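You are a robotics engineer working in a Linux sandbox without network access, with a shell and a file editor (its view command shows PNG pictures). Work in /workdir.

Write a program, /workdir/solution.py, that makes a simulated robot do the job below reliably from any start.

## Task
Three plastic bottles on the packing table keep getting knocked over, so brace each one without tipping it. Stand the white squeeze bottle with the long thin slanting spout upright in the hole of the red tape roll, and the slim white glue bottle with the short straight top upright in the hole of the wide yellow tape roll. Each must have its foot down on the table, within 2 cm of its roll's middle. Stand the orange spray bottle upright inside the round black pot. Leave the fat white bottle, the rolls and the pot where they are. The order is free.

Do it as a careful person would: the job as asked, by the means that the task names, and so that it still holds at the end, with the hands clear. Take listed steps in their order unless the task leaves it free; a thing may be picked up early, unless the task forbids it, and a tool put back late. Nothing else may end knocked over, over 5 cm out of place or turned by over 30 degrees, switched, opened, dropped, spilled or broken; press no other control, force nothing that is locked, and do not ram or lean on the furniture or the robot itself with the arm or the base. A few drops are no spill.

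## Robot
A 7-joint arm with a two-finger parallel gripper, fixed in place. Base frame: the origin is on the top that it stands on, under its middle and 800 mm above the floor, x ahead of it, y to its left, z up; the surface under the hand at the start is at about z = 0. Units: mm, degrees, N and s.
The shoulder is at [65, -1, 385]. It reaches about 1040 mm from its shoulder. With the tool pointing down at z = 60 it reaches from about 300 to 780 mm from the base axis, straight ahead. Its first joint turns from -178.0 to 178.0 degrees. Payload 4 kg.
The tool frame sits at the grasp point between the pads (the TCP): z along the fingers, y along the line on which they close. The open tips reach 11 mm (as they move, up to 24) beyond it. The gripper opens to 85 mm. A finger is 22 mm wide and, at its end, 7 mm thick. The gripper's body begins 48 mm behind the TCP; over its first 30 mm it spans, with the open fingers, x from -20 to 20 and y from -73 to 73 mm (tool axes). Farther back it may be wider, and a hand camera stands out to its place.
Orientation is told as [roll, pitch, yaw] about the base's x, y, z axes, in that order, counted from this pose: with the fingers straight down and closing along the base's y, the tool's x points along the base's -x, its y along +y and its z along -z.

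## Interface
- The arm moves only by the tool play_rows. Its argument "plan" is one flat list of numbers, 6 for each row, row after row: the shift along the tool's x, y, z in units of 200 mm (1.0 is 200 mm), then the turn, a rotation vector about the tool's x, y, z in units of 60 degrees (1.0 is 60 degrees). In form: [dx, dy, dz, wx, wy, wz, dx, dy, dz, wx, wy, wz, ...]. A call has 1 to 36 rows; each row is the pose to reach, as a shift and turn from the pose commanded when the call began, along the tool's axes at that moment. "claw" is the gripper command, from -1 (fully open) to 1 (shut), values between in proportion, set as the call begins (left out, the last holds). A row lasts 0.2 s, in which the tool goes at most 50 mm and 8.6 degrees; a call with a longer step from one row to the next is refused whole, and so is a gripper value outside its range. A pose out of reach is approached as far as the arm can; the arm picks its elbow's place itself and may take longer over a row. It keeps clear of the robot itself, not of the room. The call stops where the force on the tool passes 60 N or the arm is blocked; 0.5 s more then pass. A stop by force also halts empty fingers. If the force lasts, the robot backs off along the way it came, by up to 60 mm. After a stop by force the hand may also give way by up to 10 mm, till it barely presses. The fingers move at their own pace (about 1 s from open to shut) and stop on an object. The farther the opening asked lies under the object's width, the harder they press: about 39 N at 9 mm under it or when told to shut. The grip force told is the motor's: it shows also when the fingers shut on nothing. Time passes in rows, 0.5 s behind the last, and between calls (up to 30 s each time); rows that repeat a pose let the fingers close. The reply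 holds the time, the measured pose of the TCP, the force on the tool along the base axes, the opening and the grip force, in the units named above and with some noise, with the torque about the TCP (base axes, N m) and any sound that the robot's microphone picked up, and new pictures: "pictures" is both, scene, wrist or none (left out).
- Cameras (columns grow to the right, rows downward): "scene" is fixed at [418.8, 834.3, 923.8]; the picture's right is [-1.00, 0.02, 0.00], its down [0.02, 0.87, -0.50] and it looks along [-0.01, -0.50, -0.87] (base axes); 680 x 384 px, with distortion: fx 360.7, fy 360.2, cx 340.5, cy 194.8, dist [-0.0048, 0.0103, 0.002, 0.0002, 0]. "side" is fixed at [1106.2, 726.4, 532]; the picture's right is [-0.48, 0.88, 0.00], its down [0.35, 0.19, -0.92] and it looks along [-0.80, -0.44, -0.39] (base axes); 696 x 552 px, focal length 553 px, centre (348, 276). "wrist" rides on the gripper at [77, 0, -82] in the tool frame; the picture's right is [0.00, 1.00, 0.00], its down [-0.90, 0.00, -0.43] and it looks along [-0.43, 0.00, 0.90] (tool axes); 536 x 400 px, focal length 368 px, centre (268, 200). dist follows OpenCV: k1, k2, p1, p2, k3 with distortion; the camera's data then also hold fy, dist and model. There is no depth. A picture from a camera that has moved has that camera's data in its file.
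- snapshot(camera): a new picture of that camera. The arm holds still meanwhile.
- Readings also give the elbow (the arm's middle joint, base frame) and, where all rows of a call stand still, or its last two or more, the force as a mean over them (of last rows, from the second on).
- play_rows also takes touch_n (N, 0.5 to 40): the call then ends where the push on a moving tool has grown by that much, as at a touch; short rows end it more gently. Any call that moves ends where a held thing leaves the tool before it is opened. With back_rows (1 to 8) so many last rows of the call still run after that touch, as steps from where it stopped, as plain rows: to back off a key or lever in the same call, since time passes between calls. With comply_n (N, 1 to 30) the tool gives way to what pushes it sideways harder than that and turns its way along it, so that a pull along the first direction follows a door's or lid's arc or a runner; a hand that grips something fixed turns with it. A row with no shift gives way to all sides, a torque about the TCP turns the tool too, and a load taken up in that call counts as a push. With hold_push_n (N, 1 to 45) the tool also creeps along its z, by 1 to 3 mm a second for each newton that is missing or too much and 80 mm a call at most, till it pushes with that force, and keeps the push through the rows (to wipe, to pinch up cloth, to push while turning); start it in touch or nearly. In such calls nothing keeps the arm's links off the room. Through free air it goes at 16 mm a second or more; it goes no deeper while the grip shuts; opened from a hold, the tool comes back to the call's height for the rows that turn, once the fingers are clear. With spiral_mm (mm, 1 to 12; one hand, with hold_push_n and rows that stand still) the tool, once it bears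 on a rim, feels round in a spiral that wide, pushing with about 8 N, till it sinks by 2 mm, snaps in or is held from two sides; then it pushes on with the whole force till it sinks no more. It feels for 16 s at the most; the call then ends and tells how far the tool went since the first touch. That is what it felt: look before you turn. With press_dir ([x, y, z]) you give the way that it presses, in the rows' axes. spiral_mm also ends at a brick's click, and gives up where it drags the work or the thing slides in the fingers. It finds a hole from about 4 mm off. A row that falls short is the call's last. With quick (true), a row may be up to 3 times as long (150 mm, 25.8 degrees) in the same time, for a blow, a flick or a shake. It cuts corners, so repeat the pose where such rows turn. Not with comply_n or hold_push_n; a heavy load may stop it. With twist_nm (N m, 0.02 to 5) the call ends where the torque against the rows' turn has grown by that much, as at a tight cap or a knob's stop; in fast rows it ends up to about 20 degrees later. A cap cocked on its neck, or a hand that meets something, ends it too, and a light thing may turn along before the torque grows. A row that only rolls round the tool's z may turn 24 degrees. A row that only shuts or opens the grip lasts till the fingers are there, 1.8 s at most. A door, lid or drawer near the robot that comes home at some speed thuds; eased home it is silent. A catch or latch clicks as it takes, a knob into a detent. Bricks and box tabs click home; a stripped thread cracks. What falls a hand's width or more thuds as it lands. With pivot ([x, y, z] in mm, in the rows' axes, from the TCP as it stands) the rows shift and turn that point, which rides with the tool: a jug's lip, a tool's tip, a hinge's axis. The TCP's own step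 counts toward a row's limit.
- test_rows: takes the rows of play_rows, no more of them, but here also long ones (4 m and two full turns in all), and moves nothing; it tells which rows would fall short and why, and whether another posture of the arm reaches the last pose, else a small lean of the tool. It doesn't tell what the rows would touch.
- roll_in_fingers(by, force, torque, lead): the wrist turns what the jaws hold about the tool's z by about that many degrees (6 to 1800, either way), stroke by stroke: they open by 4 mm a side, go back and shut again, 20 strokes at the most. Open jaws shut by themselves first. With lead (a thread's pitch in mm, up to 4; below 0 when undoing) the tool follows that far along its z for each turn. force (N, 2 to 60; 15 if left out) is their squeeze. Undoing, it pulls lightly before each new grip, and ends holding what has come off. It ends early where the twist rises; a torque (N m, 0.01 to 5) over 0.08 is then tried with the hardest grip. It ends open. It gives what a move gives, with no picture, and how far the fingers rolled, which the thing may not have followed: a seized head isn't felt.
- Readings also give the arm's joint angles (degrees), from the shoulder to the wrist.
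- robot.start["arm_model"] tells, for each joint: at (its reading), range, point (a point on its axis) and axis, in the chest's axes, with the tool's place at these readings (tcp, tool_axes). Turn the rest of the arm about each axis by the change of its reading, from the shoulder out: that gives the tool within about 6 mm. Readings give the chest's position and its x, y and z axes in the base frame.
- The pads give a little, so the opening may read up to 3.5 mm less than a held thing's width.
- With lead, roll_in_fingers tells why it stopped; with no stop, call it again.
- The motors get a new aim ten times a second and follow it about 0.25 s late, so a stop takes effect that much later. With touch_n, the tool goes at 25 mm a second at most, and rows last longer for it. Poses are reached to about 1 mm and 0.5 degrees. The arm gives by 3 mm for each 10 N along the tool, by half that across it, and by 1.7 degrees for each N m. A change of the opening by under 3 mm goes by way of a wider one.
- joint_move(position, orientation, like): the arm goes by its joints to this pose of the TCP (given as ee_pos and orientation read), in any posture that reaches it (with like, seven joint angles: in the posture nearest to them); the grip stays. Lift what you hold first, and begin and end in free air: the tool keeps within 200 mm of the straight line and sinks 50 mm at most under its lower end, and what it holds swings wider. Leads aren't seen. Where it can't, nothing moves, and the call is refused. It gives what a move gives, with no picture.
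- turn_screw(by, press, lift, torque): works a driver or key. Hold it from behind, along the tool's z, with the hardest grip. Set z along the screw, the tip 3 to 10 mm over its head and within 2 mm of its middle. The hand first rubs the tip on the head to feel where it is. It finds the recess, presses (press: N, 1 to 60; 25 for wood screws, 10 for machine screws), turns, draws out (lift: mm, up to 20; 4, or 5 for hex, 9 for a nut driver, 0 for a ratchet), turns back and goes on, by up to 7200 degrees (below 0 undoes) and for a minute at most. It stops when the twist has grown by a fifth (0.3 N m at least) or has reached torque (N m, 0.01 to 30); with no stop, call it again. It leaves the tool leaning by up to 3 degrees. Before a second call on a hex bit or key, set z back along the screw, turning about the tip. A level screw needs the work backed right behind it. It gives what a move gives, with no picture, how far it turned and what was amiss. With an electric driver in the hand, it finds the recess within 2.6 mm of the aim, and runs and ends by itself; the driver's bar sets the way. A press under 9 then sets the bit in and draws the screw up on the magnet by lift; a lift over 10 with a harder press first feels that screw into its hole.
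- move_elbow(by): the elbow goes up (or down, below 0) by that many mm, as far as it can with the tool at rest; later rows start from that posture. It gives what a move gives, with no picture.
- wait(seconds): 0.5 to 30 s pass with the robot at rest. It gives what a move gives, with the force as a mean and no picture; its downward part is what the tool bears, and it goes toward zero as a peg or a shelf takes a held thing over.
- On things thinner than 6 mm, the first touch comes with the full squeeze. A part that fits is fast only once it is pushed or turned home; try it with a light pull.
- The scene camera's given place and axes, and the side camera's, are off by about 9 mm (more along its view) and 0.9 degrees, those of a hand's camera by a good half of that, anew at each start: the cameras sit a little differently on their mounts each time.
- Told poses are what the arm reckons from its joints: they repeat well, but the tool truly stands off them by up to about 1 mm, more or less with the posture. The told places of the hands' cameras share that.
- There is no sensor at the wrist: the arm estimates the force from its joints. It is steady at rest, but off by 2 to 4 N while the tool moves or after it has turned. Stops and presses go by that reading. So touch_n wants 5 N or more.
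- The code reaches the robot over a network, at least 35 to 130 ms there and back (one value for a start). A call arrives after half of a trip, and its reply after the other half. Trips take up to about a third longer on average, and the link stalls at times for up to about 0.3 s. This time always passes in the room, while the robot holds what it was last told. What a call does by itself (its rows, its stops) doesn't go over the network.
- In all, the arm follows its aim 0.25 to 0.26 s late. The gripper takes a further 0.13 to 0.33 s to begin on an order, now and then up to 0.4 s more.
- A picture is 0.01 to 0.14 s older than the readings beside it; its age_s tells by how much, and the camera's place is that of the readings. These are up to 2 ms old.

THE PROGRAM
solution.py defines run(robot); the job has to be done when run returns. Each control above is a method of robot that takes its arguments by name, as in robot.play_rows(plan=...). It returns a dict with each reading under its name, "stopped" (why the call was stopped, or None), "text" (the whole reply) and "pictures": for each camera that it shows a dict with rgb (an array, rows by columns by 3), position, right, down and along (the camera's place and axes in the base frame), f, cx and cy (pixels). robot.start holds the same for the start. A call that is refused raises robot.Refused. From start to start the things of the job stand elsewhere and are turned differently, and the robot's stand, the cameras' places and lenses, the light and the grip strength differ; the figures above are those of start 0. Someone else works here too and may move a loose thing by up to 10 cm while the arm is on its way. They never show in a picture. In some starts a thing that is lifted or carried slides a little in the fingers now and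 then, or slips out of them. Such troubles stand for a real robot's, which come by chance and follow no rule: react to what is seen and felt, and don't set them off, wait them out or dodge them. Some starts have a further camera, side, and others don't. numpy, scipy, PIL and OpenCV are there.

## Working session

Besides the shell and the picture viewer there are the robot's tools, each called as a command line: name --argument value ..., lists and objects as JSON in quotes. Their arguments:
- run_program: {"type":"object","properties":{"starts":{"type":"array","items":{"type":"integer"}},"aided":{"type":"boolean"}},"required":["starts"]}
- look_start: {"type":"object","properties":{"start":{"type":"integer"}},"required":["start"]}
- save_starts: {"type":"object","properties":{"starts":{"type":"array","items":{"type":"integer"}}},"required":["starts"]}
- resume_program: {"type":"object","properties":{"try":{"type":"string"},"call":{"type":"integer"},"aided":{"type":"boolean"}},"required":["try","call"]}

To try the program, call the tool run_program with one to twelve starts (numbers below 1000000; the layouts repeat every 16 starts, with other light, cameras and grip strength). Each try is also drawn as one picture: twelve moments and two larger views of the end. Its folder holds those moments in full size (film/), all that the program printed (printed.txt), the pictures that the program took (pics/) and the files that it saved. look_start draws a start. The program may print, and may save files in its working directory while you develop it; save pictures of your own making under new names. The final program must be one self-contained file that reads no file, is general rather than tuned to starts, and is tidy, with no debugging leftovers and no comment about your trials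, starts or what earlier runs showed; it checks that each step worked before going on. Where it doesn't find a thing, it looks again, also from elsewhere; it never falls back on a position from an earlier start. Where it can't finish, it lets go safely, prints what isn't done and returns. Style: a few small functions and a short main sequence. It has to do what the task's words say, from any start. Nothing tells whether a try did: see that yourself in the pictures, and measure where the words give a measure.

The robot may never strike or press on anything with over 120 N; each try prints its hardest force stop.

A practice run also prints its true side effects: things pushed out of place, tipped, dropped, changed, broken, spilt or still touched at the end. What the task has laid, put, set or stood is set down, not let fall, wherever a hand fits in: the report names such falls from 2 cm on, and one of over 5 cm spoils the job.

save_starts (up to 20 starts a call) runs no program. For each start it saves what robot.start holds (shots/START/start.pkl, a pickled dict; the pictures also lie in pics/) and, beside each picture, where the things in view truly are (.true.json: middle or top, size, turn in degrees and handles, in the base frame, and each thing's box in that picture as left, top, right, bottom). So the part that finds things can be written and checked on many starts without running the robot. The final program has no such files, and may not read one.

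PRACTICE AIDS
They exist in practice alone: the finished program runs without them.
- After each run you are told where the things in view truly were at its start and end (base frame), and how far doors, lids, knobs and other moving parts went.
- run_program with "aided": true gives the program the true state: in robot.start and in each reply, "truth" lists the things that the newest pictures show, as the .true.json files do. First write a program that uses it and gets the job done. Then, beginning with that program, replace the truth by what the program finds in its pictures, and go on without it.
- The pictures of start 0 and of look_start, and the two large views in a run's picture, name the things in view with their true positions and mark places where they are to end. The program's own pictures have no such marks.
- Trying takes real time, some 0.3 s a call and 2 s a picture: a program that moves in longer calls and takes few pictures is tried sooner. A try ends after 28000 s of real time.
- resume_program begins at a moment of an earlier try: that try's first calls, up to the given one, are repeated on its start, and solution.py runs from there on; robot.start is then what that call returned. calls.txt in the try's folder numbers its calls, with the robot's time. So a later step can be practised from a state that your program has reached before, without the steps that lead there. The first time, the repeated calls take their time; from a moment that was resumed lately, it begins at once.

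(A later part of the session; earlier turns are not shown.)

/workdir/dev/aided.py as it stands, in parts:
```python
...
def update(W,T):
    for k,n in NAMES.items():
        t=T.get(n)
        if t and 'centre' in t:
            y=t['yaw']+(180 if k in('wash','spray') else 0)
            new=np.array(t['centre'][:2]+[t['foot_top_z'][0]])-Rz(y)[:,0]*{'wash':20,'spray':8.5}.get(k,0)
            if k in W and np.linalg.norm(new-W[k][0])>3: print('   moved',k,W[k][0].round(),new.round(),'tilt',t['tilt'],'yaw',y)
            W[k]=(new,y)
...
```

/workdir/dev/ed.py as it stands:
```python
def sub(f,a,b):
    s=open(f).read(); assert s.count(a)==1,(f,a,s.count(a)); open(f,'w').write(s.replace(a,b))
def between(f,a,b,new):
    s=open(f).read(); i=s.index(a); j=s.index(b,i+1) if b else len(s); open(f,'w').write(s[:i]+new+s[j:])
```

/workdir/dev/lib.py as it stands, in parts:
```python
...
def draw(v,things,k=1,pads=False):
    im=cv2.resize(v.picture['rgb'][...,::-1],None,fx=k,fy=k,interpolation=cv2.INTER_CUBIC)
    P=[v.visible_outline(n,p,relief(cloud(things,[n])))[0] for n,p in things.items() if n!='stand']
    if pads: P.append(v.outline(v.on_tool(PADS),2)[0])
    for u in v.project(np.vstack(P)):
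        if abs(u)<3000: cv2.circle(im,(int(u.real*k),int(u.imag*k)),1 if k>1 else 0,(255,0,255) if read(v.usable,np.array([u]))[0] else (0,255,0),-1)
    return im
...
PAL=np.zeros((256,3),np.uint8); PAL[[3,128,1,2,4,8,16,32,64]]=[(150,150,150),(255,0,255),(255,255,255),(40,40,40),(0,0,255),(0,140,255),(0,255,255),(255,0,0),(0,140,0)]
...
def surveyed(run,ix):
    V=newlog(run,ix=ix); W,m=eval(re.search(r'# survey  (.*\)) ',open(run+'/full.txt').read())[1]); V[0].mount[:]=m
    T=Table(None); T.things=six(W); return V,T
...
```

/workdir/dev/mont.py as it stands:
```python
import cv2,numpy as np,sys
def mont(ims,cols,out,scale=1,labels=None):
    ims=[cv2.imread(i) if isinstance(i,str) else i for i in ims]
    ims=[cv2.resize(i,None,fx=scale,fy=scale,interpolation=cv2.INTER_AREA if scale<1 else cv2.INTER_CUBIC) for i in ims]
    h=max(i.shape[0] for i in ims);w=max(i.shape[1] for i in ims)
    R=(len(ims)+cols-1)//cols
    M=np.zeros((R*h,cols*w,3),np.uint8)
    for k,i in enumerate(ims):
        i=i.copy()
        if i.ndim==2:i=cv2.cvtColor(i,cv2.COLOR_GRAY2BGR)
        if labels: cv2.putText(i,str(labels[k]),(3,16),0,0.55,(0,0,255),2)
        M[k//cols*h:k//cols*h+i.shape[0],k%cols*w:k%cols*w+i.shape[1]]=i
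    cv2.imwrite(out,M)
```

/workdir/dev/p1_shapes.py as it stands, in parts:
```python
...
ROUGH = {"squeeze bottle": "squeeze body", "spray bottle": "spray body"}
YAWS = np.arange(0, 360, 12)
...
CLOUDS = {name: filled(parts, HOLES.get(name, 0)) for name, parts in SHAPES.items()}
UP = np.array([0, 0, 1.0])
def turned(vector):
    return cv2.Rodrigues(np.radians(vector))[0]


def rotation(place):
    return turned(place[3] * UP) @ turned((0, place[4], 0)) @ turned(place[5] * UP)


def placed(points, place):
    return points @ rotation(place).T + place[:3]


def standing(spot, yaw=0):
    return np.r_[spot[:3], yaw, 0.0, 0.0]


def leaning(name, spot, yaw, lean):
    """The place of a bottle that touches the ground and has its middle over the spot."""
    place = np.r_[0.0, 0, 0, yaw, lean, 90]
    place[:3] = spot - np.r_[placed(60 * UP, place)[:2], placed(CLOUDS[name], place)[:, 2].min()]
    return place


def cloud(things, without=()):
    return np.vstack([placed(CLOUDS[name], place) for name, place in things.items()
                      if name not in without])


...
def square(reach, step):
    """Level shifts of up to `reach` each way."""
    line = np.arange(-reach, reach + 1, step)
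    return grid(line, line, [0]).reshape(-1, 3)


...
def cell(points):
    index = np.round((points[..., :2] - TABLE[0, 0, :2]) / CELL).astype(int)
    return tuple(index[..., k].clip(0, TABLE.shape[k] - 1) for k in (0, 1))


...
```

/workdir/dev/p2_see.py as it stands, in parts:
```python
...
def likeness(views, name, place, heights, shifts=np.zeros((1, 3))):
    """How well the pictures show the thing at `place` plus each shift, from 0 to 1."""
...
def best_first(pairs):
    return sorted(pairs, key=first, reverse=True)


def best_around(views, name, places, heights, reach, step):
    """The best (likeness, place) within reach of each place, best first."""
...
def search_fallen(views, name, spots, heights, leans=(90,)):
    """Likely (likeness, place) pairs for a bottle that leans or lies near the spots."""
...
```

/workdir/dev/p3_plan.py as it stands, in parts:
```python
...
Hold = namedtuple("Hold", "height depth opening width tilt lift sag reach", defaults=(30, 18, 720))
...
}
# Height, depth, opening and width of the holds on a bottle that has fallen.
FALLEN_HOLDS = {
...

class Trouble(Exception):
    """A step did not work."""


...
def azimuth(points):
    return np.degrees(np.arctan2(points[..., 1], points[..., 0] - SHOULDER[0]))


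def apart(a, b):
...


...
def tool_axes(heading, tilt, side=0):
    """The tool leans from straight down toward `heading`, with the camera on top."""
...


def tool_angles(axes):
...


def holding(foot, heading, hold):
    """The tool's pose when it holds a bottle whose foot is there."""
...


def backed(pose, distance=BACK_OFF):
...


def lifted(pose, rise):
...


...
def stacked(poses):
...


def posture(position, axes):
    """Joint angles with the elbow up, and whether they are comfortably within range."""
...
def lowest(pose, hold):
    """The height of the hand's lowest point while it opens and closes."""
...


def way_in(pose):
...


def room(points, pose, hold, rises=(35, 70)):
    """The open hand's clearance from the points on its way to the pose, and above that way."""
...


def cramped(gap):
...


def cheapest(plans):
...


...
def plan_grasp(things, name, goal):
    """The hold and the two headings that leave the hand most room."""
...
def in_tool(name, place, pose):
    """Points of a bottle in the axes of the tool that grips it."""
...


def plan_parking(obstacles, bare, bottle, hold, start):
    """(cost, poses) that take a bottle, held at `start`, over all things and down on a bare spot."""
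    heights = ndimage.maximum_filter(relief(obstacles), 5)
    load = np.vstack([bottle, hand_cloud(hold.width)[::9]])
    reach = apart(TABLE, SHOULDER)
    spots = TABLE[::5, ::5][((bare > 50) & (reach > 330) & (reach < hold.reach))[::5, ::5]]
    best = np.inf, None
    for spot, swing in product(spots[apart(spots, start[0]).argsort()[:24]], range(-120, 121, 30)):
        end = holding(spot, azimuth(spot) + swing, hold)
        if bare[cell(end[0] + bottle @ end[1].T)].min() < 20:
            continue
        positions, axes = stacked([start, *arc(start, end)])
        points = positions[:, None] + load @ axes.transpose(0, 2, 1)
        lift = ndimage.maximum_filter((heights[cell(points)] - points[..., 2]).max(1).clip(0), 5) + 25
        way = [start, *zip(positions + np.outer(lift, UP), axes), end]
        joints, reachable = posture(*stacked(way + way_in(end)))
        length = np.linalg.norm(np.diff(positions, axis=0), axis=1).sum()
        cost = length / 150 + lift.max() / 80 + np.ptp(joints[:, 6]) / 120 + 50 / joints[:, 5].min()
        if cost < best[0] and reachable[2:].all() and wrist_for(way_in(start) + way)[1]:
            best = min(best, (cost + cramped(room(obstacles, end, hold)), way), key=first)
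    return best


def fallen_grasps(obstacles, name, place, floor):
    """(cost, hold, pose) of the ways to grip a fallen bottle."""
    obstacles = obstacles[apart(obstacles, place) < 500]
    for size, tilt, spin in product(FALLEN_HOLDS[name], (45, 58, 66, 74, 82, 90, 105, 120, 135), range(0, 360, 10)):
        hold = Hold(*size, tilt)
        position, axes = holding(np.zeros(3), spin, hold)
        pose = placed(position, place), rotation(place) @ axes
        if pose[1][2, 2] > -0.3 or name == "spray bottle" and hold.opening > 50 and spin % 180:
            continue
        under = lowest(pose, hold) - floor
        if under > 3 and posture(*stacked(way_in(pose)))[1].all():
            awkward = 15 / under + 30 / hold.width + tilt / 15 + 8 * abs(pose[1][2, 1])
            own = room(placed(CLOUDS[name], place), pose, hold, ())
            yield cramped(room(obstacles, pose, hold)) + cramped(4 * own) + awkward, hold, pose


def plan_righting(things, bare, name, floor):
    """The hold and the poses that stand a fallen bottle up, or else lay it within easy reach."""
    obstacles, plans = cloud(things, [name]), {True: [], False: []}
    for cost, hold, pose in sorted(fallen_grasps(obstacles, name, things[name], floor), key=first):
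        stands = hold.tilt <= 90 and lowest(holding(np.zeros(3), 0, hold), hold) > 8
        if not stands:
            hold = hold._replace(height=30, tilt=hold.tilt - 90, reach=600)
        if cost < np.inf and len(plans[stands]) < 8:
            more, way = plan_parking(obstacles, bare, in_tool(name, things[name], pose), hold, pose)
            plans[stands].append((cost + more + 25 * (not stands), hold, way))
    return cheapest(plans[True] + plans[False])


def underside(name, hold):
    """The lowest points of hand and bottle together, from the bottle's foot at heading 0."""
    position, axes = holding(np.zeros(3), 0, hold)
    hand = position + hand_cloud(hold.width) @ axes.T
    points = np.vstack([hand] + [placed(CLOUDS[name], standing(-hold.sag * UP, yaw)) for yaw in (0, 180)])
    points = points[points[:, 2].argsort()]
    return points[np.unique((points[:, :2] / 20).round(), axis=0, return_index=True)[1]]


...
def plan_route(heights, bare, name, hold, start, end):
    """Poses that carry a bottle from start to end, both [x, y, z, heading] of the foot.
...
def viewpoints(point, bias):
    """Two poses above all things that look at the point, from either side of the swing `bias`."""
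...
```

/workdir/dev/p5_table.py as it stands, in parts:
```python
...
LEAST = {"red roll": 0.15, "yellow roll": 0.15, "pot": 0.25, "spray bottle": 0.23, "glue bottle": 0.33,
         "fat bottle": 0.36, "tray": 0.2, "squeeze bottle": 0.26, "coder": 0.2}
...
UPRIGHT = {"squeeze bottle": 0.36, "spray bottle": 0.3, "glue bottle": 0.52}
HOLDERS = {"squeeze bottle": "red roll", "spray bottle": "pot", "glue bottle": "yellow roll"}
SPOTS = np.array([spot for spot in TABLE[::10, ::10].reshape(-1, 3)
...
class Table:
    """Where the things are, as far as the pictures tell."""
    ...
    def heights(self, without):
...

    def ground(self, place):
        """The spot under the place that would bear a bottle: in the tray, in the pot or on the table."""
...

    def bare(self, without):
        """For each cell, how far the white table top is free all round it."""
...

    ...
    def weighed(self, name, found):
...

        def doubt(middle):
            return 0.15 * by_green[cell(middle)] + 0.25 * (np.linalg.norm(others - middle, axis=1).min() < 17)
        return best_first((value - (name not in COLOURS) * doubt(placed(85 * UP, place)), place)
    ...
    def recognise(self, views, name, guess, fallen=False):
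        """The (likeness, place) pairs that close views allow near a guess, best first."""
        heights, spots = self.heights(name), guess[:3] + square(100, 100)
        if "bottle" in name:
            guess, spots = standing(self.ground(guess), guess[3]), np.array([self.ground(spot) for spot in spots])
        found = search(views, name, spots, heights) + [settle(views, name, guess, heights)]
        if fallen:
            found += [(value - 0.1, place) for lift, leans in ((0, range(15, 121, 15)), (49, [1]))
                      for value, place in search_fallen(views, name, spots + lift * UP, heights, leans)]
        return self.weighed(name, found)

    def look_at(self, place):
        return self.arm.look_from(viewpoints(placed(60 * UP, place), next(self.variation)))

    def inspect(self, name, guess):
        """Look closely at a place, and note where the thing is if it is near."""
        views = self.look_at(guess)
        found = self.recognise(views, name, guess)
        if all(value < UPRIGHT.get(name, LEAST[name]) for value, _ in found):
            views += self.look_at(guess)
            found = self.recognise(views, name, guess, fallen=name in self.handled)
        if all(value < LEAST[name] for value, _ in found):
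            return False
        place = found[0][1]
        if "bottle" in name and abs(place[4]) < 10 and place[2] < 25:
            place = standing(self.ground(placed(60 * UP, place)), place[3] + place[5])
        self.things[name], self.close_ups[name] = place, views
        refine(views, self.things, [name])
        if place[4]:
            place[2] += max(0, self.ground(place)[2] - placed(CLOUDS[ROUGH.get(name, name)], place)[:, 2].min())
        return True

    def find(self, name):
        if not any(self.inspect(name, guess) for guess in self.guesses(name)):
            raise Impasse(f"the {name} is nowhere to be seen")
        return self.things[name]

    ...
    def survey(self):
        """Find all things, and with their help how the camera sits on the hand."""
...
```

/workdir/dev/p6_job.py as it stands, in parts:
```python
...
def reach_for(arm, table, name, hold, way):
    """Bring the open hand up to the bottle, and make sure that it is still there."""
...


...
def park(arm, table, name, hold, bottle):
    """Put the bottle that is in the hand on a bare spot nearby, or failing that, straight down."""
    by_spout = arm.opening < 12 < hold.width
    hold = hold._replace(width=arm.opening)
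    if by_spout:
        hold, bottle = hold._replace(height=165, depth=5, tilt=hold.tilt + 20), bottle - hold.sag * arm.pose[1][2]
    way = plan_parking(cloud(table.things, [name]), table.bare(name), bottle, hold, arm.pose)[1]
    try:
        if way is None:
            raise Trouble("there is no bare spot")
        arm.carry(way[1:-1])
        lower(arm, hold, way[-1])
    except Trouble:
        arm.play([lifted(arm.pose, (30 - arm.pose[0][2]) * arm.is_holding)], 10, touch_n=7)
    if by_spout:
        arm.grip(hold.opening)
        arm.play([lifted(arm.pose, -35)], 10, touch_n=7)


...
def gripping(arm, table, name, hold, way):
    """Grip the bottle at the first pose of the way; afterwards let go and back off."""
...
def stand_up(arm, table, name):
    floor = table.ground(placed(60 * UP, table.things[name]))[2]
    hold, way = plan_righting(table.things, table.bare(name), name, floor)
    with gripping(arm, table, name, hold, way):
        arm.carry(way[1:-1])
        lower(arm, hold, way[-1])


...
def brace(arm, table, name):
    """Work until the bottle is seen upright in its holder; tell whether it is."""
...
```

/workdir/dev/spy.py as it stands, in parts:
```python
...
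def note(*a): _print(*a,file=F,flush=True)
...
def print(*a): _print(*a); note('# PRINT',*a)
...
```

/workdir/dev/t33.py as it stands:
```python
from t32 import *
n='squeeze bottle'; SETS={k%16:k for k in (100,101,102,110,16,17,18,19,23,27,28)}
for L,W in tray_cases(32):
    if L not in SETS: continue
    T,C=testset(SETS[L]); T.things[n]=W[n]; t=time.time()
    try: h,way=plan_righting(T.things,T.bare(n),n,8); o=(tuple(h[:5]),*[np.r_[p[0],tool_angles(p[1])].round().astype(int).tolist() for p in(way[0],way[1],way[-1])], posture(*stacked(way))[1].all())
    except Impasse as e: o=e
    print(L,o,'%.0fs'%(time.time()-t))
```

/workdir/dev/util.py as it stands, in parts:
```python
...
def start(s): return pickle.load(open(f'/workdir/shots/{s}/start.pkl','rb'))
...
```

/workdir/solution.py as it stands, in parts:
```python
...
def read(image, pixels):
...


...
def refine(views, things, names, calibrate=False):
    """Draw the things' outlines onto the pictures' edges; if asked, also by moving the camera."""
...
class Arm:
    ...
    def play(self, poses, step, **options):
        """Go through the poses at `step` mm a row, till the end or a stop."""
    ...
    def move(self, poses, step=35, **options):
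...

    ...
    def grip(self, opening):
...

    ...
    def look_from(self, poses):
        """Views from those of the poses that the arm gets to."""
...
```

```bash
cd /workdir/dev; export OMP_NUM_THREADS=1 OPENBLAS_NUM_THREADS=1; cat p[1-9]_*.py spy.py > ../solution.py; python ev.py ../runs/016_start{48,50,51,55,58,60,62} | grep -v -E "surveyed|DROP|braced"; cat >> lib.py <<'E'
def final_state(run,upto=None):
    """things as last inspected, and the views of the last bottle inspection"""
    txt=open(run+'/full.txt').read().split('\n'); W={}; snaps=[]; last={}
    for l in txt:
        w=l.split()
        if upto and w and w[0].isdigit() and int(w[0])>upto: break
        if len(w)>2 and w[1]=='snap': snaps.append(int(w[2]))
        m=re.match(r'# inspect ([a-z ]+) \((\w+), \[(?:array\(\[(.*?)\])?',l)
        if m:
            if m[3]: W[m[1]]=np.array([float(x) for x in m[3].split(',')])
            last[m[1]]=snaps[-4:]; snaps=[]
    V,T=surveyed(run,None); T.things.update(W); T.overview=V[:9]; T.close_ups={n:[V[i] for i in ix] for n,ix in last.items()}
    return T
E
python - <<'E'
from lib import *
ims=[]
for k in (48,50,51,60):
    T=final_state('../runs/016_start%d'%k); ims+=[draw(v,{n:T.things[n] for n in('squeeze bottle','fat bottle','stand')}) for v in T.close_ups['squeeze bottle'][:2]]
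mont(ims,4,'/tmp/a.png',0.75)
E
```

```text
== ../runs/016_start48
  397.8 100 sq [490, 678, 37, 344, 91, 179] v 52 50 38 pic 33 [('wash', [581, 653, 56], -106, 90)]
  474.5 112 PRINT squeeze bottle: the hand has no room
== ../runs/016_start50
  392.6 95 sq [556, 667, 38, -12, 92, 200] v 51 12 3 pic 33 [('wash', [648, 641, 55], 78, 90)]
  466.4 105 PRINT squeeze bottle: the hand has no room
== ../runs/016_start51
  384.4 97 sq [492, 663, 90, 20, 116, 236] v 33 20 20 pic 33 [('wash', [574, 680, 46], 98, 90)]
  457.5 107 PRINT squeeze bottle: the hand has no room
== ../runs/016_start55
  412.8 100 sq [450, 678, 36, 352, 90, 253] v 47 45 39 pic 33 [('wash', [541, 646, 40], 82, 90)]
  489.6 110 plan squeeze bottle ((146, 17, 22, 5, 82), [596, 647, 49, -8, -8, 43], [434, 404, 148, -14, 82, 0])
  699.7 174 REFUSED joint_move
== ../runs/016_start58
  426.4 101 sq [493, 649, 36, 350, 88, 237] v 46 38 12 pic 33 [('wash', [582, 614, 46], 81, 90)]
  502.8 111 plan squeeze bottle ((146, 17, 22, 5, 82), [637, 611, 52, -8, -6, 47], [484, 356, 148, -21, 82, 0])
  520.7 119 SLIP [639.2, 613.2, 128.6]
  524.8 121 PRINT squeeze bottle: stopped in row 6: the held thing left the tool
  593.5 137 sq [492, 647, 36, -2, 90, 228] v 44 40 14 pic 44 [('wash', [585, 627, 49], 88, 90)]
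  644.0 142 REFUSED joint_move
  669.3 149 plan squeeze bottle ((146, 17, 22, 5, 90), [637, 630, 47, -2, 0, 48], [648, 233, 146, 83, 90, 0])
  768.8 179 REFUSED joint_move
== ../runs/016_start60
  376.9 95 sq [517, 630, 36, 341, 90, 210] v 45 44 39 pic 33 [('wash', [603, 590, 53], 71, 90)]
  452.5 105 PRINT squeeze bottle: the hand has no room
== ../runs/016_start62
  402.6 82 sq [815, 129, 38, 297, 91, 200] v 52 46 43 pic 33 [('wash', [853, 43, 55], 27, 90)]
  474.8 90 plan squeeze bottle ((146, 17, 22, 5, 74), [873, -11, 45, -64, -18, 50], [589, 112, 151, -50, 74, 0])
  492.3 97 SLIP [874.7, -10.7, 166.2]
  495.6 99 PRINT squeeze bottle: stopped in row 8: the held thing left the tool
  560.0 112 sq [811, 130, 36, 301, 89, 199] v 52 48 43 pic 44 [('wash', [855, 47, 55], 31, 90)]
  632.2 120 plan squeeze bottle ((146, 17, 22, 5, 74), [879, -5, 48, -58, -15, 49], [589, 112, 151, -50, 74, 0])
```

View /tmp/a.png

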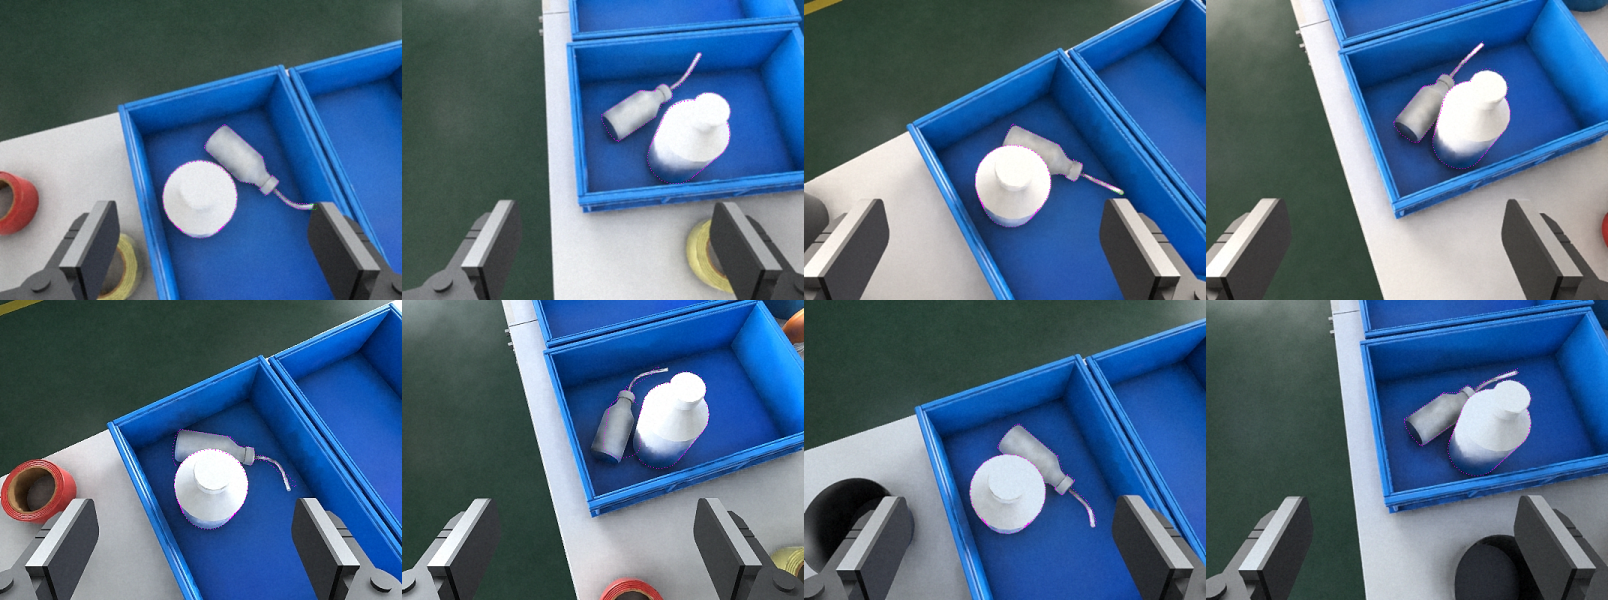

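```bash
cd /workdir/dev; export OMP_NUM_THREADS=1 OPENBLAS_NUM_THREADS=1; python - <<'E'
from lib import *
T=final_state('../runs/016_start51'); n='squeeze bottle'; V=T.close_ups[n]; H=T.heights(n)
P=[np.array([480,685,36,y,90,s]) for y in (2,5,8,11) for s in (225,240,255)]
f=best_around(V,n,P,H,16,2); print(f[:2]); p=f[0][1]
print('body',likeness(V,'squeeze body',p,H),likeness(V,'squeeze body',p,0*H),likeness(V,'squeeze body',T.things[n],H),likeness(V,'squeeze body',T.things[n],0*H))
sp=np.array([T.ground(s) for s in np.array([509,707,8])+square(100,100)])
rough=[leaning('squeeze body',s,y,l) for s in sp for y in YAWS for l in range(15,121,15)]
for h in (0*H,H):
    t=time.time(); print([(round(100*v),q[:5].round().astype(int).tolist()) for v,q in best_around(V,'squeeze body',rough,h,49,7)[:10]],time.time()-t)
mont([draw(v,{n:p,'fat bottle':T.things['fat bottle']})[80:330,130:430] for v in V]+[PAL[v.colours][80:330,130:430] for v in V],4,'/tmp/a.png',1)
E
```

```text
[(np.float64(0.4687382458696604), array([476., 685.,  36.,   8.,  90., 240.])), (np.float64(0.46014170915778096), array([476., 679.,  36.,  11.,  90., 240.]))]
body [0.3] [0.3] [0.3] [0.3]
[(30, [497, 658, 87, 24, 120]), (29, [568, 612, 15, 228, 15]), (28, [571, 609, 15, 216, 15]), (27, [573, 609, 15, 216, 15]), (27, [595, 629, 15, 156, 15]), (26, [577, 612, 15, 228, 15]), (26, [574, 606, 15, 204, 15]), (26, [555, 689, 28, 204, 45]), (25, [587, 626, 15, 144, 15]), (25, [491, 655, 57, 24, 105])] 14.604919195175171
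[(35, [589, 640, 22, 240, 30]), (34, [584, 661, 15, 228, 15]), (31, [598, 625, 22, 216, 30]), (30, [537, 643, 15, 24, 15]), (30, [497, 658, 87, 24, 120]), (30, [517, 637, 22, 24, 30]), (30, [571, 609, 15, 216, 15]), (29, [540, 678, 22, 312, 30]), (29, [568, 603, 22, 144, 30]), (29, [565, 613, 15, 204, 15])] 12.715495347976685
```

View /tmp/a.png

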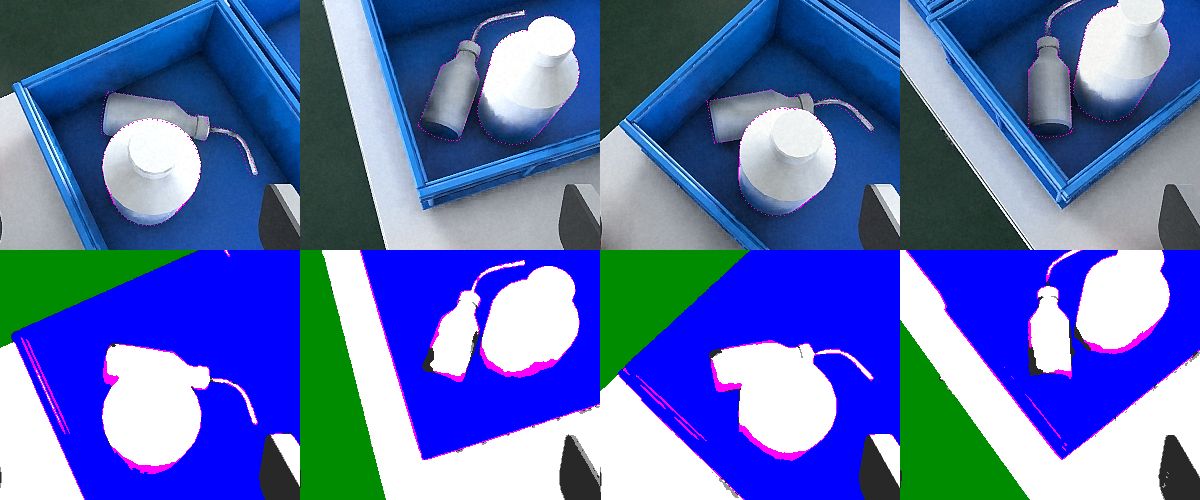

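```bash
cd /workdir/dev; export OMP_NUM_THREADS=1 OPENBLAS_NUM_THREADS=1; python - <<'E'
from ed import *
sub('p1_shapes.py','''def standing(spot, yaw=0):''','''def posed(pose, place):
    return placed(pose[0], place), rotation(place) @ pose[1]


def standing(spot, yaw=0):''')
between('p3_plan.py','# Height, depth, opening and width of the holds on a bottle','class Trouble','''# Holds on a fallen bottle: the line that is gripped, then height along it, depth, opening and width.
AXIS, SPOUT = np.zeros(6), np.array([20.0, 0, 176, 0, 78, 0])
FALLEN_HOLDS = {
    "squeeze bottle": [(AXIS, 123, 14, 48, 31), (AXIS, 123, 16, 40, 31), (AXIS, 70, 8, 74, 55), (AXIS, 45, 8, 74, 55),
                       (AXIS, 146, 17, 22, 5), (SPOUT, 14, 14, 24, 5), (SPOUT, 36, 14, 24, 5)],
    "glue bottle": [(AXIS, 127, 14, 44, 23), (AXIS, 127, 16, 34, 23),
                    (AXIS, 80, 8, 78, 59), (AXIS, 50, 8, 78, 59), (AXIS, 25, 8, 78, 59)],
    "spray bottle": [(AXIS, 148, 16, 36, 27), (AXIS, 206, 6, 70, 23), (AXIS, 105, 10, 85, 62)],
}


''')
sub('p3_plan.py','''def plan_parking(obstacles, bare, bottle, hold, start):
    """(cost, poses) that take a bottle, held at `start`, over all things and down on a bare spot."""''','''def plan_parking(obstacles, bare, bottle, hold, start, rest):
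    """(cost, poses) that take a bottle, held at `start`, over all things and down on a bare spot.

    The tool ends as high as in the pose `rest`, and leans as it does there.
    """''')
sub('p3_plan.py','''        end = holding(spot, azimuth(spot) + swing, hold)
''','''        end = spot + rest[0][2] * UP, tool_axes(azimuth(spot) + swing, *tool_angles(rest[1])[1:])
''')
between('p3_plan.py','def fallen_grasps','def underside','''def fallen_grasps(obstacles, name, place, floor):
    """(cost, hold, pose in the bottle's axes) of the ways to grip a fallen bottle."""
    obstacles, tilts = obstacles[apart(obstacles, place) < 500], (45, 58, 66, 74, 82, 90, 105, 120, 135)
    for (line, *size), tilt, spin in product(FALLEN_HOLDS[name], tilts, range(0, 360, 10)):
        hold = Hold(*size, tilt)
        grasp = posed(holding(np.zeros(3), spin, hold), line)
        pose = posed(grasp, place)
        if pose[1][2, 2] > -0.3 or name == "spray bottle" and hold.opening > 50 and spin % 180:
            continue
        under = lowest(pose, hold) - floor
        if under > 3 and posture(*stacked(way_in(pose)))[1].all():
            awkward = 15 / under + 30 / hold.width + tilt / 15 + 8 * abs(pose[1][2, 1]) + 5 * (line is SPOUT)
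            own = room(placed(CLOUDS[name], place), pose, hold, ())
            yield cramped(room(obstacles, pose, hold)) + cramped(4 * own) + awkward, hold, grasp


def plan_righting(things, bare, name, floor):
    """The hold and the poses that stand a fallen bottle up, or else lay it within easy reach."""
    obstacles, place, plans = cloud(things, [name]), things[name], {True: [], False: []}
    for cost, hold, grasp in sorted(fallen_grasps(obstacles, name, place, floor), key=first):
        pose, rest = posed(grasp, place), grasp
        stands = grasp[1][2, 2] < 0.01 and abs(grasp[1][2, 1]) < 0.4 and lowest(grasp, hold) > 8
        if not stands:
            hold, rest = hold._replace(reach=600), posed(grasp, np.r_[0, 0, 30, 0, 90, place[5]])
        if cost < np.inf and len(plans[stands]) < 8:
            more, way = plan_parking(obstacles, bare, in_tool(name, place, pose), hold, pose, rest)
            plans[stands].append((cost + more + 25 * (not stands), hold, way))
    return cheapest(plans[True] + plans[False])


''')
sub('p6_job.py','''    way = plan_parking(cloud(table.things, [name]), table.bare(name), bottle, hold, arm.pose)[1]
''','''    rest = holding(np.zeros(3), 0, hold)
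    way = plan_parking(cloud(table.things, [name]), table.bare(name), bottle, hold, arm.pose, rest)[1]
''')
sub('p5_table.py','''        if fallen:
            found += [(value - 0.1, place) for lift, leans in ((0, range(15, 121, 15)), (49, [1]))
                      for value, place in search_fallen(views, name, spots + lift * UP, heights, leans)]
''','''        if fallen:
            found += [(value - doubt, place) for lift, leans, doubt in LANDINGS
                      for value, place in search_fallen(views, name, spots + lift * UP, heights, leans)]
''')
sub('p5_table.py','''HOLDERS = {''','''# How a bottle may land, as height, leans and doubt: flat, propped on something, or on top of a roll.
LANDINGS = [(0, [90], 0.1), (0, [15, 30, 45, 60, 75, 105, 120], 0.12), (49, [1], 0.1)]
HOLDERS = {''')
E
cat > t34.py <<'E'
from lib import *
for run,n,upto in [('016_start48','squeeze bottle',None),('016_start50','squeeze bottle',None),('016_start51','squeeze bottle',None),('016_start60','squeeze bottle',None),('011_start17','squeeze bottle',135),('013_start44','spray bottle',150),('013_start46','spray bottle',125),('013_start46','spray bottle',236),('013_start35','spray bottle',348)]:
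    T=final_state('../runs/'+run,upto); V=T.close_ups[n]; t=time.time(); old=T.things[n].copy()
    if len(sys.argv)>1:
        it=iter([V[:2],V[2:]]); T.look_at=lambda g:next(it); T.handled.add(n); T.inspect(n,standing(placed(100*UP,T.things.pop(n))*(1,1,0))); np.save('/tmp/%s%s.npy'%(run,upto),T.things[n])
    T.things[n]=np.load('/tmp/%s%s.npy'%(run,upto))
    try: h,way=plan_righting(T.things,T.bare(n),n,T.ground(T.things[n])[2]); o=(tuple(h[:5]),h.reach,*[np.r_[p[0],tool_angles(p[1])].round().astype(int).tolist() for p in(way[0],way[-1])])
    except Impasse as e: o=e
    print(run,old.round(),T.things[n].round(),o,'%.0fs'%(time.time()-t),flush=True)
E
(python t33.py > t33.out 2>&1 &) ; timeout 570 python t34.py 1; grep -c room t33.out; grep -E "\(\((14|36)|room" t33.out
```

```text
016_start48 [490. 678.  37. 344.  91. 179.] [490. 678.  37. 344.  91. 180.] ((14, 14, 24, 5, 45), 600, [660, 621, 79, 64, 42, 12], [600, 0, 74, 90, 43, 12]) 39s
016_start50 [556. 667.  38. -12.  92. 200.] [556. 668.  37. 348.  91. 200.] ((36, 14, 24, 5, 45), 600, [729, 600, 93, 62, 60, 18], [500, 400, 89, 102, 60, 17]) 37s
016_start51 [492. 663.  90.  20. 116. 236.] [478. 685.  37.   8.  91. 237.] the hand has no room 41s
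016_start60 [517. 630.  36. 341.  90. 210.] [517. 629.  36. 341.  90. 210.] the hand has no room 41s
011_start17 [474. 813.   8. 179.   0.   0.] [474. 813.   8. 180.   0.   0.] ((123, 16, 40, 31, 58), 720, [462, 806, 139, 30, 58, 0], [400, 600, 131, 0, 58, 0]) 7s
013_start44 [478. 249.  71. 287. 108. 268.] [479. 255.  37. 285.  97. 280.] the hand has no room 53s
013_start46 [ 593. -107.   10.  254.   23.  263.] [ 750. -238.   55.  150.  101.  353.] ((148, 16, 36, 27, 90), 720, [617, -170, 41, 156, -12, -26], [600, 150, 148, -44, 90, 0]) 62s
013_start46 [ 661. -300.   36.  251.   96.   94.] [ 661. -300.   36.  251.   96.   94.] the hand has no room 53s
013_start35 [285.  -2.  36.  53.  96. 266.] [285.  -2.  36.  53.  96. 266.] the hand has no room 57s
3
1 the hand has no room 1s
2 the hand has no room 3s
12 ((146, 17, 22, 5, 90), [667, 614, 55, 5, 5, 50], [667, 614, 277, 5, 5, 50], [650, 250, 146, 83, 90, 0], np.True_) 8s
14 ((14, 14, 24, 5, 58), [778, -30, 67, 160, -12, -38], [778, -30, 238, 160, -12, -38], [400, 200, 49, 90, -12, -41], np.True_) 8s
1 ((36, 14, 24, 5, 135), [671, 730, 63, 35, 52, 17], [671, 730, 276, 35, 52, 17], [550, 200, 44, 82, 52, 21], np.True_) 1s
2 the hand has no room 4s
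3 ((14, 14, 24, 5, 58), [682, 638, 48, -90, -41, 14], [682, 638, 264, -90, -41, 14], [650, 100, 35, -110, -41, 12], np.True_) 3s
```

```bash
cd /workdir/dev; export OMP_NUM_THREADS=1 OPENBLAS_NUM_THREADS=1; cat > t35.py <<'E'
from lib import *
def why(T,n,top=2):
    place=T.things[n]; fl=T.ground(place)[2]; out=[]; near=[m for m in T.things if m!=n and apart(T.things[m],place)<350]; C=[placed(CLOUDS[m],T.things[m]) for m in near]
    for (line,*size),tilt,spin in product(FALLEN_HOLDS[n],(15,30,45,58,66,74,82,90,105,120,135,150,165),range(0,360,10)):
        hold=Hold(*size,tilt); pose=posed(posed(holding(np.zeros(3),spin,hold),line),place)
        if pose[1][2,2]>-.3 or not posture(*stacked(way_in(pose)))[1].all(): continue
        r=[room(c,pose,hold) for c in C]+[room(placed(CLOUDS[n],place),pose,hold,()),lowest(pose,hold)-fl]
        out.append((min(r[:-2]+[4*r[-2],r[-1]])+sum(r)/1000,np.round(r).astype(int).tolist(),size,tilt,np.round(tool_angles(pose[1])).tolist()))
    print('  ',near,len(out))
    for o in best_first(out)[:top]: print('   ',*o[1:])
if __name__=='__main__':
  ims=[]
  for run,n,upto in [('016_start51','squeeze bottle',None),('016_start60','squeeze bottle',None),('011_start17','squeeze bottle',135),('013_start44','spray bottle',150),('013_start46','spray bottle',125),('013_start46','spray bottle',236),('013_start35','spray bottle',348)]:
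    T=final_state('../runs/'+run,upto); T.things[n]=np.load('/tmp/%s%s.npy'%(run,upto))
    if '17' in run: T.things[n]=np.array([564,869,36,303,88,110.])
    print(run); why(T,n)
    if n[:2]=='sp': ims+=[draw(v,T.things) for v in T.close_ups[n][:2]]
  mont(ims,4,'/tmp/a.png',0.75)
E
python t35.py
```

```text
016_start51
   ['red roll', 'fat bottle', 'tray'] 76
    [30, 0, 30, 9, 36] [36, 14, 24, 5] 45 [-33.0, -0.0, 42.0]
    [30, 0, 30, 9, 35] [36, 14, 24, 5] 30 [-9.0, 3.0, 54.0]
016_start60
   ['pot', 'fat bottle', 'tray'] 217
    [30, 26, 30, 8, 54] [36, 14, 24, 5] 15 [39.0, 32.0, 27.0]
    [30, 25, 30, 9, 60] [36, 14, 24, 5] 15 [95.0, 47.0, -0.0]
011_start17
   ['fat bottle', 'tray'] 8
    [19, 9, 8, 25] [14, 14, 24, 5] 120 [29.0, 51.0, 21.0]
    [0, 4, 3, 12] [146, 17, 22, 5] 66 [-55.0, -21.0, 50.0]
013_start44
   ['red roll', 'yellow roll', 'pot', 'glue bottle', 'fat bottle', 'tray', 'squeeze bottle', 'coder'] 228
    [30, 20, 30, 30, 30, 30, 30, 0, 3, 7] [148, 16, 36, 27] 90 [-76.0, -7.0, 10.0]
    [30, 21, 30, 30, 30, 30, 30, 0, 2, 7] [148, 16, 36, 27] 66 [-75.0, -31.0, -0.0]
013_start46
   ['red roll', 'yellow roll', 'glue bottle', 'fat bottle', 'tray', 'squeeze bottle'] 213
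    [30, 30, 30, 30, 16, 30, 4, 12] [148, 16, 36, 27] 105 [153.0, 4.0, -16.0]
    [30, 30, 30, 30, 12, 30, 4, 16] [148, 16, 36, 27] 105 [151.0, 4.0, -7.0]
013_start46
   ['red roll', 'yellow roll', 'glue bottle', 'tray', 'squeeze bottle', 'coder'] 136
    [30, 0, 30, 30, 30, 30, 7, 11] [105, 10, 85, 62] 105 [-109.0, 9.0, 4.0]
    [30, 0, 30, 30, 30, 30, 6, 9] [105, 10, 85, 62] 120 [-109.0, 24.0, 4.0]
013_start35
   ['stand', 'pot', 'coder'] 200
    [30, 30, 30, 7, 10] [105, 10, 85, 62] 105 [53.0, 9.0, 6.0]
    [30, 30, 27, 7, 4] [105, 10, 85, 62] 105 [52.0, 8.0, 16.0]
```

View /tmp/a.png

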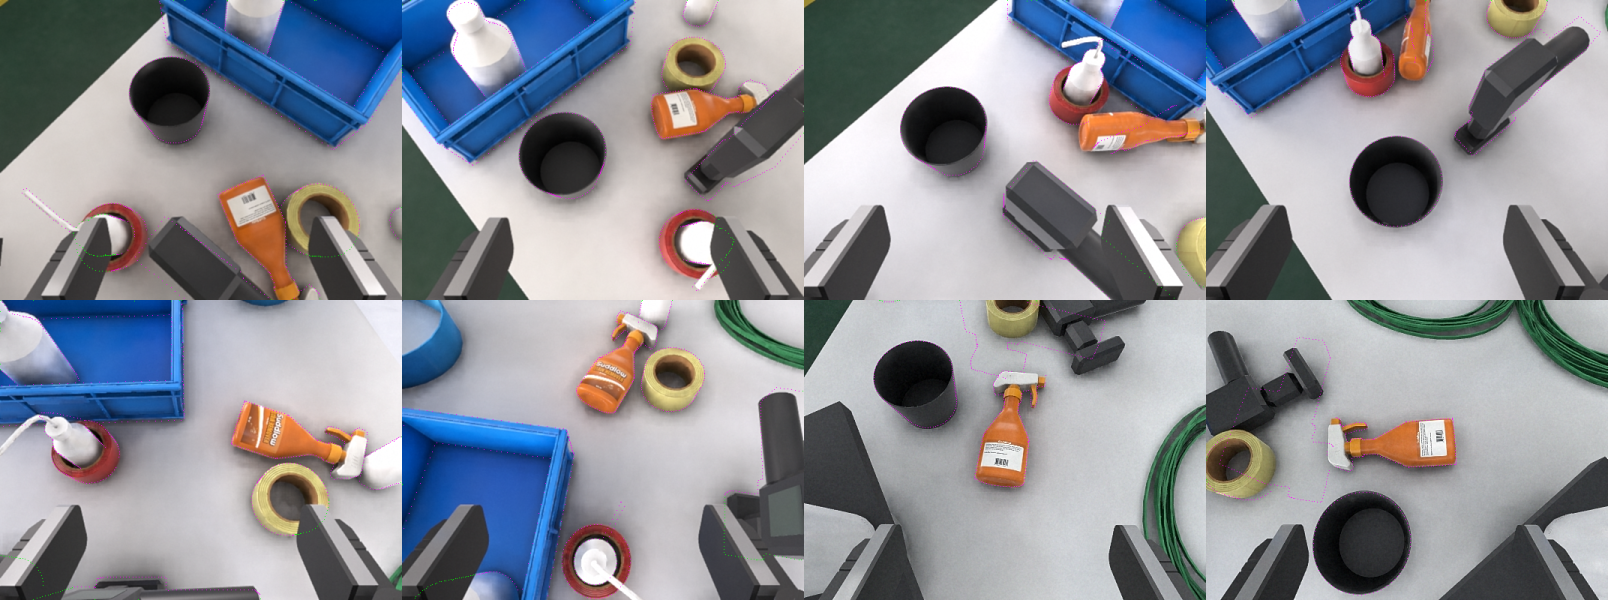

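```bash
cd /workdir/dev; export OMP_NUM_THREADS=1 OPENBLAS_NUM_THREADS=1; python - <<'E'
from ed import *
sub('p3_plan.py','''    obstacles, tilts = obstacles[apart(obstacles, place) < 500], (45, 58, 66, 74, 82, 90, 105, 120, 135)
    for (line, *size), tilt, spin in product(FALLEN_HOLDS[name], tilts, range(0, 360, 10)):''','''    obstacles = obstacles[apart(obstacles, place) < 500]
    for (line, *size), tilt, spin in product(FALLEN_HOLDS[name], FALLEN_TILTS, range(0, 360, 10)):''')
sub('p3_plan.py','''FALLEN_HOLDS = {''','''FALLEN_TILTS = 15, 30, 45, 58, 66, 74, 82, 90, 105, 120, 135
FALLEN_HOLDS = {''')
E
python - <<'E'
from t35 import *
for run,n,upto in [('013_start35','spray bottle',348),('013_start46','spray bottle',236),('016_start60','squeeze bottle',None),('011_start17','squeeze bottle',135)]:
    T=final_state('../runs/'+run,upto); T.things[n]=np.load('/tmp/%s%s.npy'%(run,upto))
    if '17' in run: T.things[n]=np.array([564,869,36,303,88,110.])
    p=T.things[n]; G=sorted(fallen_grasps(cloud(T.things,[n]),n,p,T.ground(p)[2]),key=first); print(run,len(G),(T.bare(n)>50).sum())
    for c,h,g in G[:5]: print('  ',round(c,1),tuple(h[:5]),np.round(tool_angles(posed(g,p)[1])),'own %.1f'%room(placed(CLOUDS[n],p),posed(g,p),h,()),'other %.1f'%room(cloud(T.things,[n]),posed(g,p),h))
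    try: h,way=plan_righting(T.things,T.bare(n),n,T.ground(p)[2]); print(tuple(h[:5]),h.reach,*[np.r_[p[0],tool_angles(p[1])].round().astype(int).tolist() for p in(way[0],way[-1])])
    except Impasse as e: print(e)
E
```

```text
013_start35 14 6027
   inf (148, 16, 36, 27, 58) [ 54. -38.  -4.] own 1.8 other 0.0
   inf (148, 16, 36, 27, 66) [ 54. -30.  -4.] own 2.3 other 0.0
   inf (148, 16, 36, 27, 66) [ 53. -30.   6.] own 2.3 other 0.0
   inf (148, 16, 36, 27, 74) [ 54. -22.  -4.] own 2.9 other 0.0
   inf (148, 16, 36, 27, 74) [ 53. -22.   6.] own 2.9 other 0.0
the hand has no room
013_start46 5 4449
   inf (148, 16, 36, 27, 82) [-110.  -15.   14.] own 3.1 other 0.0
   inf (148, 16, 36, 27, 90) [-110.   -7.   14.] own 3.4 other 0.0
   inf (148, 16, 36, 27, 105) [-110.    8.   14.] own 2.9 other 0.0
   inf (148, 16, 36, 27, 120) [-109.   24.    4.] own 2.1 other 0.0
   inf (148, 16, 36, 27, 135) [-109.   39.    4.] own 0.0 other 0.0
the hand has no room
016_start60 122 5532
   16.4 (36, 14, 24, 5, 15) [95. 47. -0.] own 8.9 other 24.6
   17.4 (36, 14, 24, 5, 15) [86. 47.  5.] own 9.3 other 21.7
   19.1 (36, 14, 24, 5, 15) [77. 45. 10.] own 8.9 other 16.4
   20.2 (14, 14, 24, 5, 15) [86. 47.  5.] own 9.1 other 11.1
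   20.2 (36, 14, 24, 5, 15) [39. 32. 27.] own 8.0 other 25.6
(36, 14, 24, 5, 15) 600 [683, 534, 93, 95, 47, 0] [200, 350, 87, 158, 47, 0]
011_start17 6 6322
   30.6 (14, 14, 24, 5, 120) [29. 51. 21.] own 8.5 other 9.4
   inf (123, 16, 40, 31, 66) [-55. -21.  50.] own 4.1 other 0.0
   inf (123, 16, 40, 31, 74) [-55. -13.  50.] own 4.1 other 0.0
   inf (146, 17, 22, 5, 66) [-55. -21.  50.] own 2.9 other 0.4
   inf (146, 17, 22, 5, 74) [-55. -13.  50.] own 3.3 other 0.0
(14, 14, 24, 5, 120) 600 [680, 729, 62, 29, 51, 21] [550, 150, 50, 77, 51, 23]
```

```bash
cd /workdir/dev; export OMP_NUM_THREADS=1 OPENBLAS_NUM_THREADS=1; python - <<'E'
from ed import *
between('p3_plan.py','# Holds on a fallen bottle','class Trouble','''# Holds on a fallen bottle: the line that is gripped, the sides round it that the hand may
# come from, and the height along it, depth, opening and width.
AXIS, SPOUT = np.zeros(6), np.array([20.0, 0, 176, 0, 78, 0])
ROUND, ENDS, FACES = range(0, 360, 10), (0, 180), (80, 90, 100, 260, 270, 280)
FALLEN_TILTS = 15, 30, 45, 58, 66, 74, 82, 90, 105, 120, 135
FALLEN_HOLDS = {
    "squeeze bottle": [(AXIS, ROUND, 123, 14, 48, 31), (AXIS, ROUND, 123, 16, 40, 31), (AXIS, ROUND, 146, 17, 22, 5)]
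    + [(AXIS, ROUND, height, 8, 74, 55) for height in (70, 45)]
    + [(SPOUT, ROUND, height, 14, 24, 5) for height in (14, 36)],
    "glue bottle": [(AXIS, ROUND, 127, 14, 44, 23), (AXIS, ROUND, 127, 16, 34, 23)]
    + [(AXIS, ROUND, height, 8, 78, 59) for height in (80, 50, 25)],
    "spray bottle": [(AXIS, ROUND, 148, 16, 36, 27), (AXIS, ENDS, 206, 6, 70, 23)]
    + [(AXIS, FACES, height, 0, 85, 81) for height in (65, 30)],
}


''')
sub('p3_plan.py','''    for (line, *size), tilt, spin in product(FALLEN_HOLDS[name], FALLEN_TILTS, range(0, 360, 10)):
        hold = Hold(*size, tilt)
        grasp = posed(holding(np.zeros(3), spin, hold), line)
        pose = posed(grasp, place)
        if pose[1][2, 2] > -0.3 or name == "spray bottle" and hold.opening > 50 and spin % 180:
''','''    for (line, sides, *size), tilt, side in product(FALLEN_HOLDS[name], FALLEN_TILTS, ROUND):
        hold = Hold(*size, tilt)
        grasp = posed(holding(np.zeros(3), side, hold), line)
        pose = posed(grasp, place)
        if side not in sides or pose[1][2, 2] > -0.3:
''')
between('p5_table.py','    def look_at','    def find(','''    def look_at(self, place):
        return self.arm.look_from(viewpoints(middle(place), next(self.variation)))

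    def inspect(self, name, guess, follow=True):
        """Look closely at a place, and note where the thing is if it is near."""
        views = self.look_at(guess)
        found = self.recognise(views, name, guess)
        if all(value < UPRIGHT.get(name, LEAST[name]) for value, _ in found):
            views += self.look_at(guess)
            found = self.recognise(views, name, guess, fallen=name in self.handled)
        if all(value < LEAST[name] for value, _ in found):
            return False
        place = found[0][1]
        if follow and apart(middle(place), middle(guess)) > 100:
            return self.inspect(name, place, follow=False)
        if "bottle" in name and abs(place[4]) < 10 and place[2] < 25:
            place = standing(self.ground(middle(place)), place[3] + place[5])
        self.things[name], self.close_ups[name] = place, views
        refine(views, self.things, [name])
        if place[4]:
            place[2] += max(0, self.ground(place)[2] - placed(CLOUDS[ROUGH.get(name, name)], place)[:, 2].min())
        return True

''')
sub('p1_shapes.py','''def standing(spot, yaw=0):''','''def middle(place):
    return placed(60 * UP, place)


def standing(spot, yaw=0):''')
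sub('p1_shapes.py','placed(60 * UP, place)[:2]','middle(place)[:2]')
sub('p6_job.py','placed(60 * UP, table.things[name])','middle(table.things[name])')
s=open('p5_table.py').read().replace('def doubt(middle)','def doubt(point)').replace('cell(middle)','cell(point)').replace('others - middle,','others - point,'); open('p5_table.py','w').write(s)
E
grep -h -A8 '"small spray bottle"' ../shots/0/pics/*scene*.true.json | tr -d ' \n' | grep -o '"name":"smallspraybottle"[^}]*' | cut -c1-250; echo
cat > drop3.py <<'E'


# ---- practice only: tip a bottle over, to test the recovery
import os
START=int(os.getcwd().split('start')[-1]) if 'start' in os.getcwd() else 5
def job(robot):
    arm=Arm(robot); table=Table(arm); table.survey(); n='squeeze bottle' if START in(48,50,60) else 'spray bottle'
    h=int(robot.start['pictures']['wrist']['rgb'].astype(int).sum())
    place=table.things[n]; goal=table.ground(table.things[HOLDERS[n]]); hold,pick,put=plan_grasp(table.things,n,goal); p=holding(place,pick,hold)
    if n[:2]=='sq':
        reach_for(arm,table,n,hold,[p]); arm.grip(16); p=backed(p,28); arm.move([p],15); d=turned((pick-30+h%25)*UP)[:,0]
        arm.play([(p[0]+40*d+8*UP,p[1]),(p[0]+95*d,p[1])],15); arm.play([lifted(arm.pose,40)],15); arm.play([backed(arm.pose)],15)
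    else:
        route=plan_route(table.heights(n),table.bare(n)>50,n,hold,np.r_[place[:3],pick],np.r_[goal,put])
        low=[i for i,q in enumerate(route) if q[0][2]<route[0][0][2]+10]; k=low[len(low)*(START%4+1)//5]
        with suppress(Trouble),gripping(arm,table,n,hold,[p,*route]):
            arm.move(route[:k+1],25); q=arm.pose; ax=np.cross(q[1][:,1],UP)
            arm.play([(q[0]-25*UP,turned(ax*(22 if START%2 else -22))@q[1])],20)
    note('# DROP'); table.handled.add(n); print('braced',brace(arm,table,n))
CAP=1200
E
cat p[1-9]_*.py spy.py drop3.py > ../solution.py; timeout 550 python mock.py 5 2>&1 | tail -5; python ev.py /tmp/mock5
```

```text
"name":"smallspraybottle","centre":[612.0,169.0,112.0],"size":[99.0,52.0,225.0],"yaw":133.0,"tilt":0,"foot_top_z":[0.0,225.0],"box":[241,94,282,166]

braced True
mock end 390 [(241, 0), (0, 0), (300, 0)]
== /tmp/mock5
  135 70 surveyed
  162 81 DROP
  198 98 sp None v 4 2 0 pic 33 
  258 133 plan spray bottle ((148, 16, 36, 27, 82), [591, 45, 43, 170, -8, -1], [600, -100, 150, 50, 82, 0])
  390 187 PRINT braced True
```

```bash
cd /workdir/dev; cat >> drop3.py <<'E'
if START<73: del FALLEN_HOLDS['spray bottle'][0]
E
cat p[1-9]_*.py spy.py drop3.py > ../solution.py; cd /tmp/mock5 && python -c "
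import runpy; runpy.run_path('/workdir/solution.py')"
```

```text
(no output)
```

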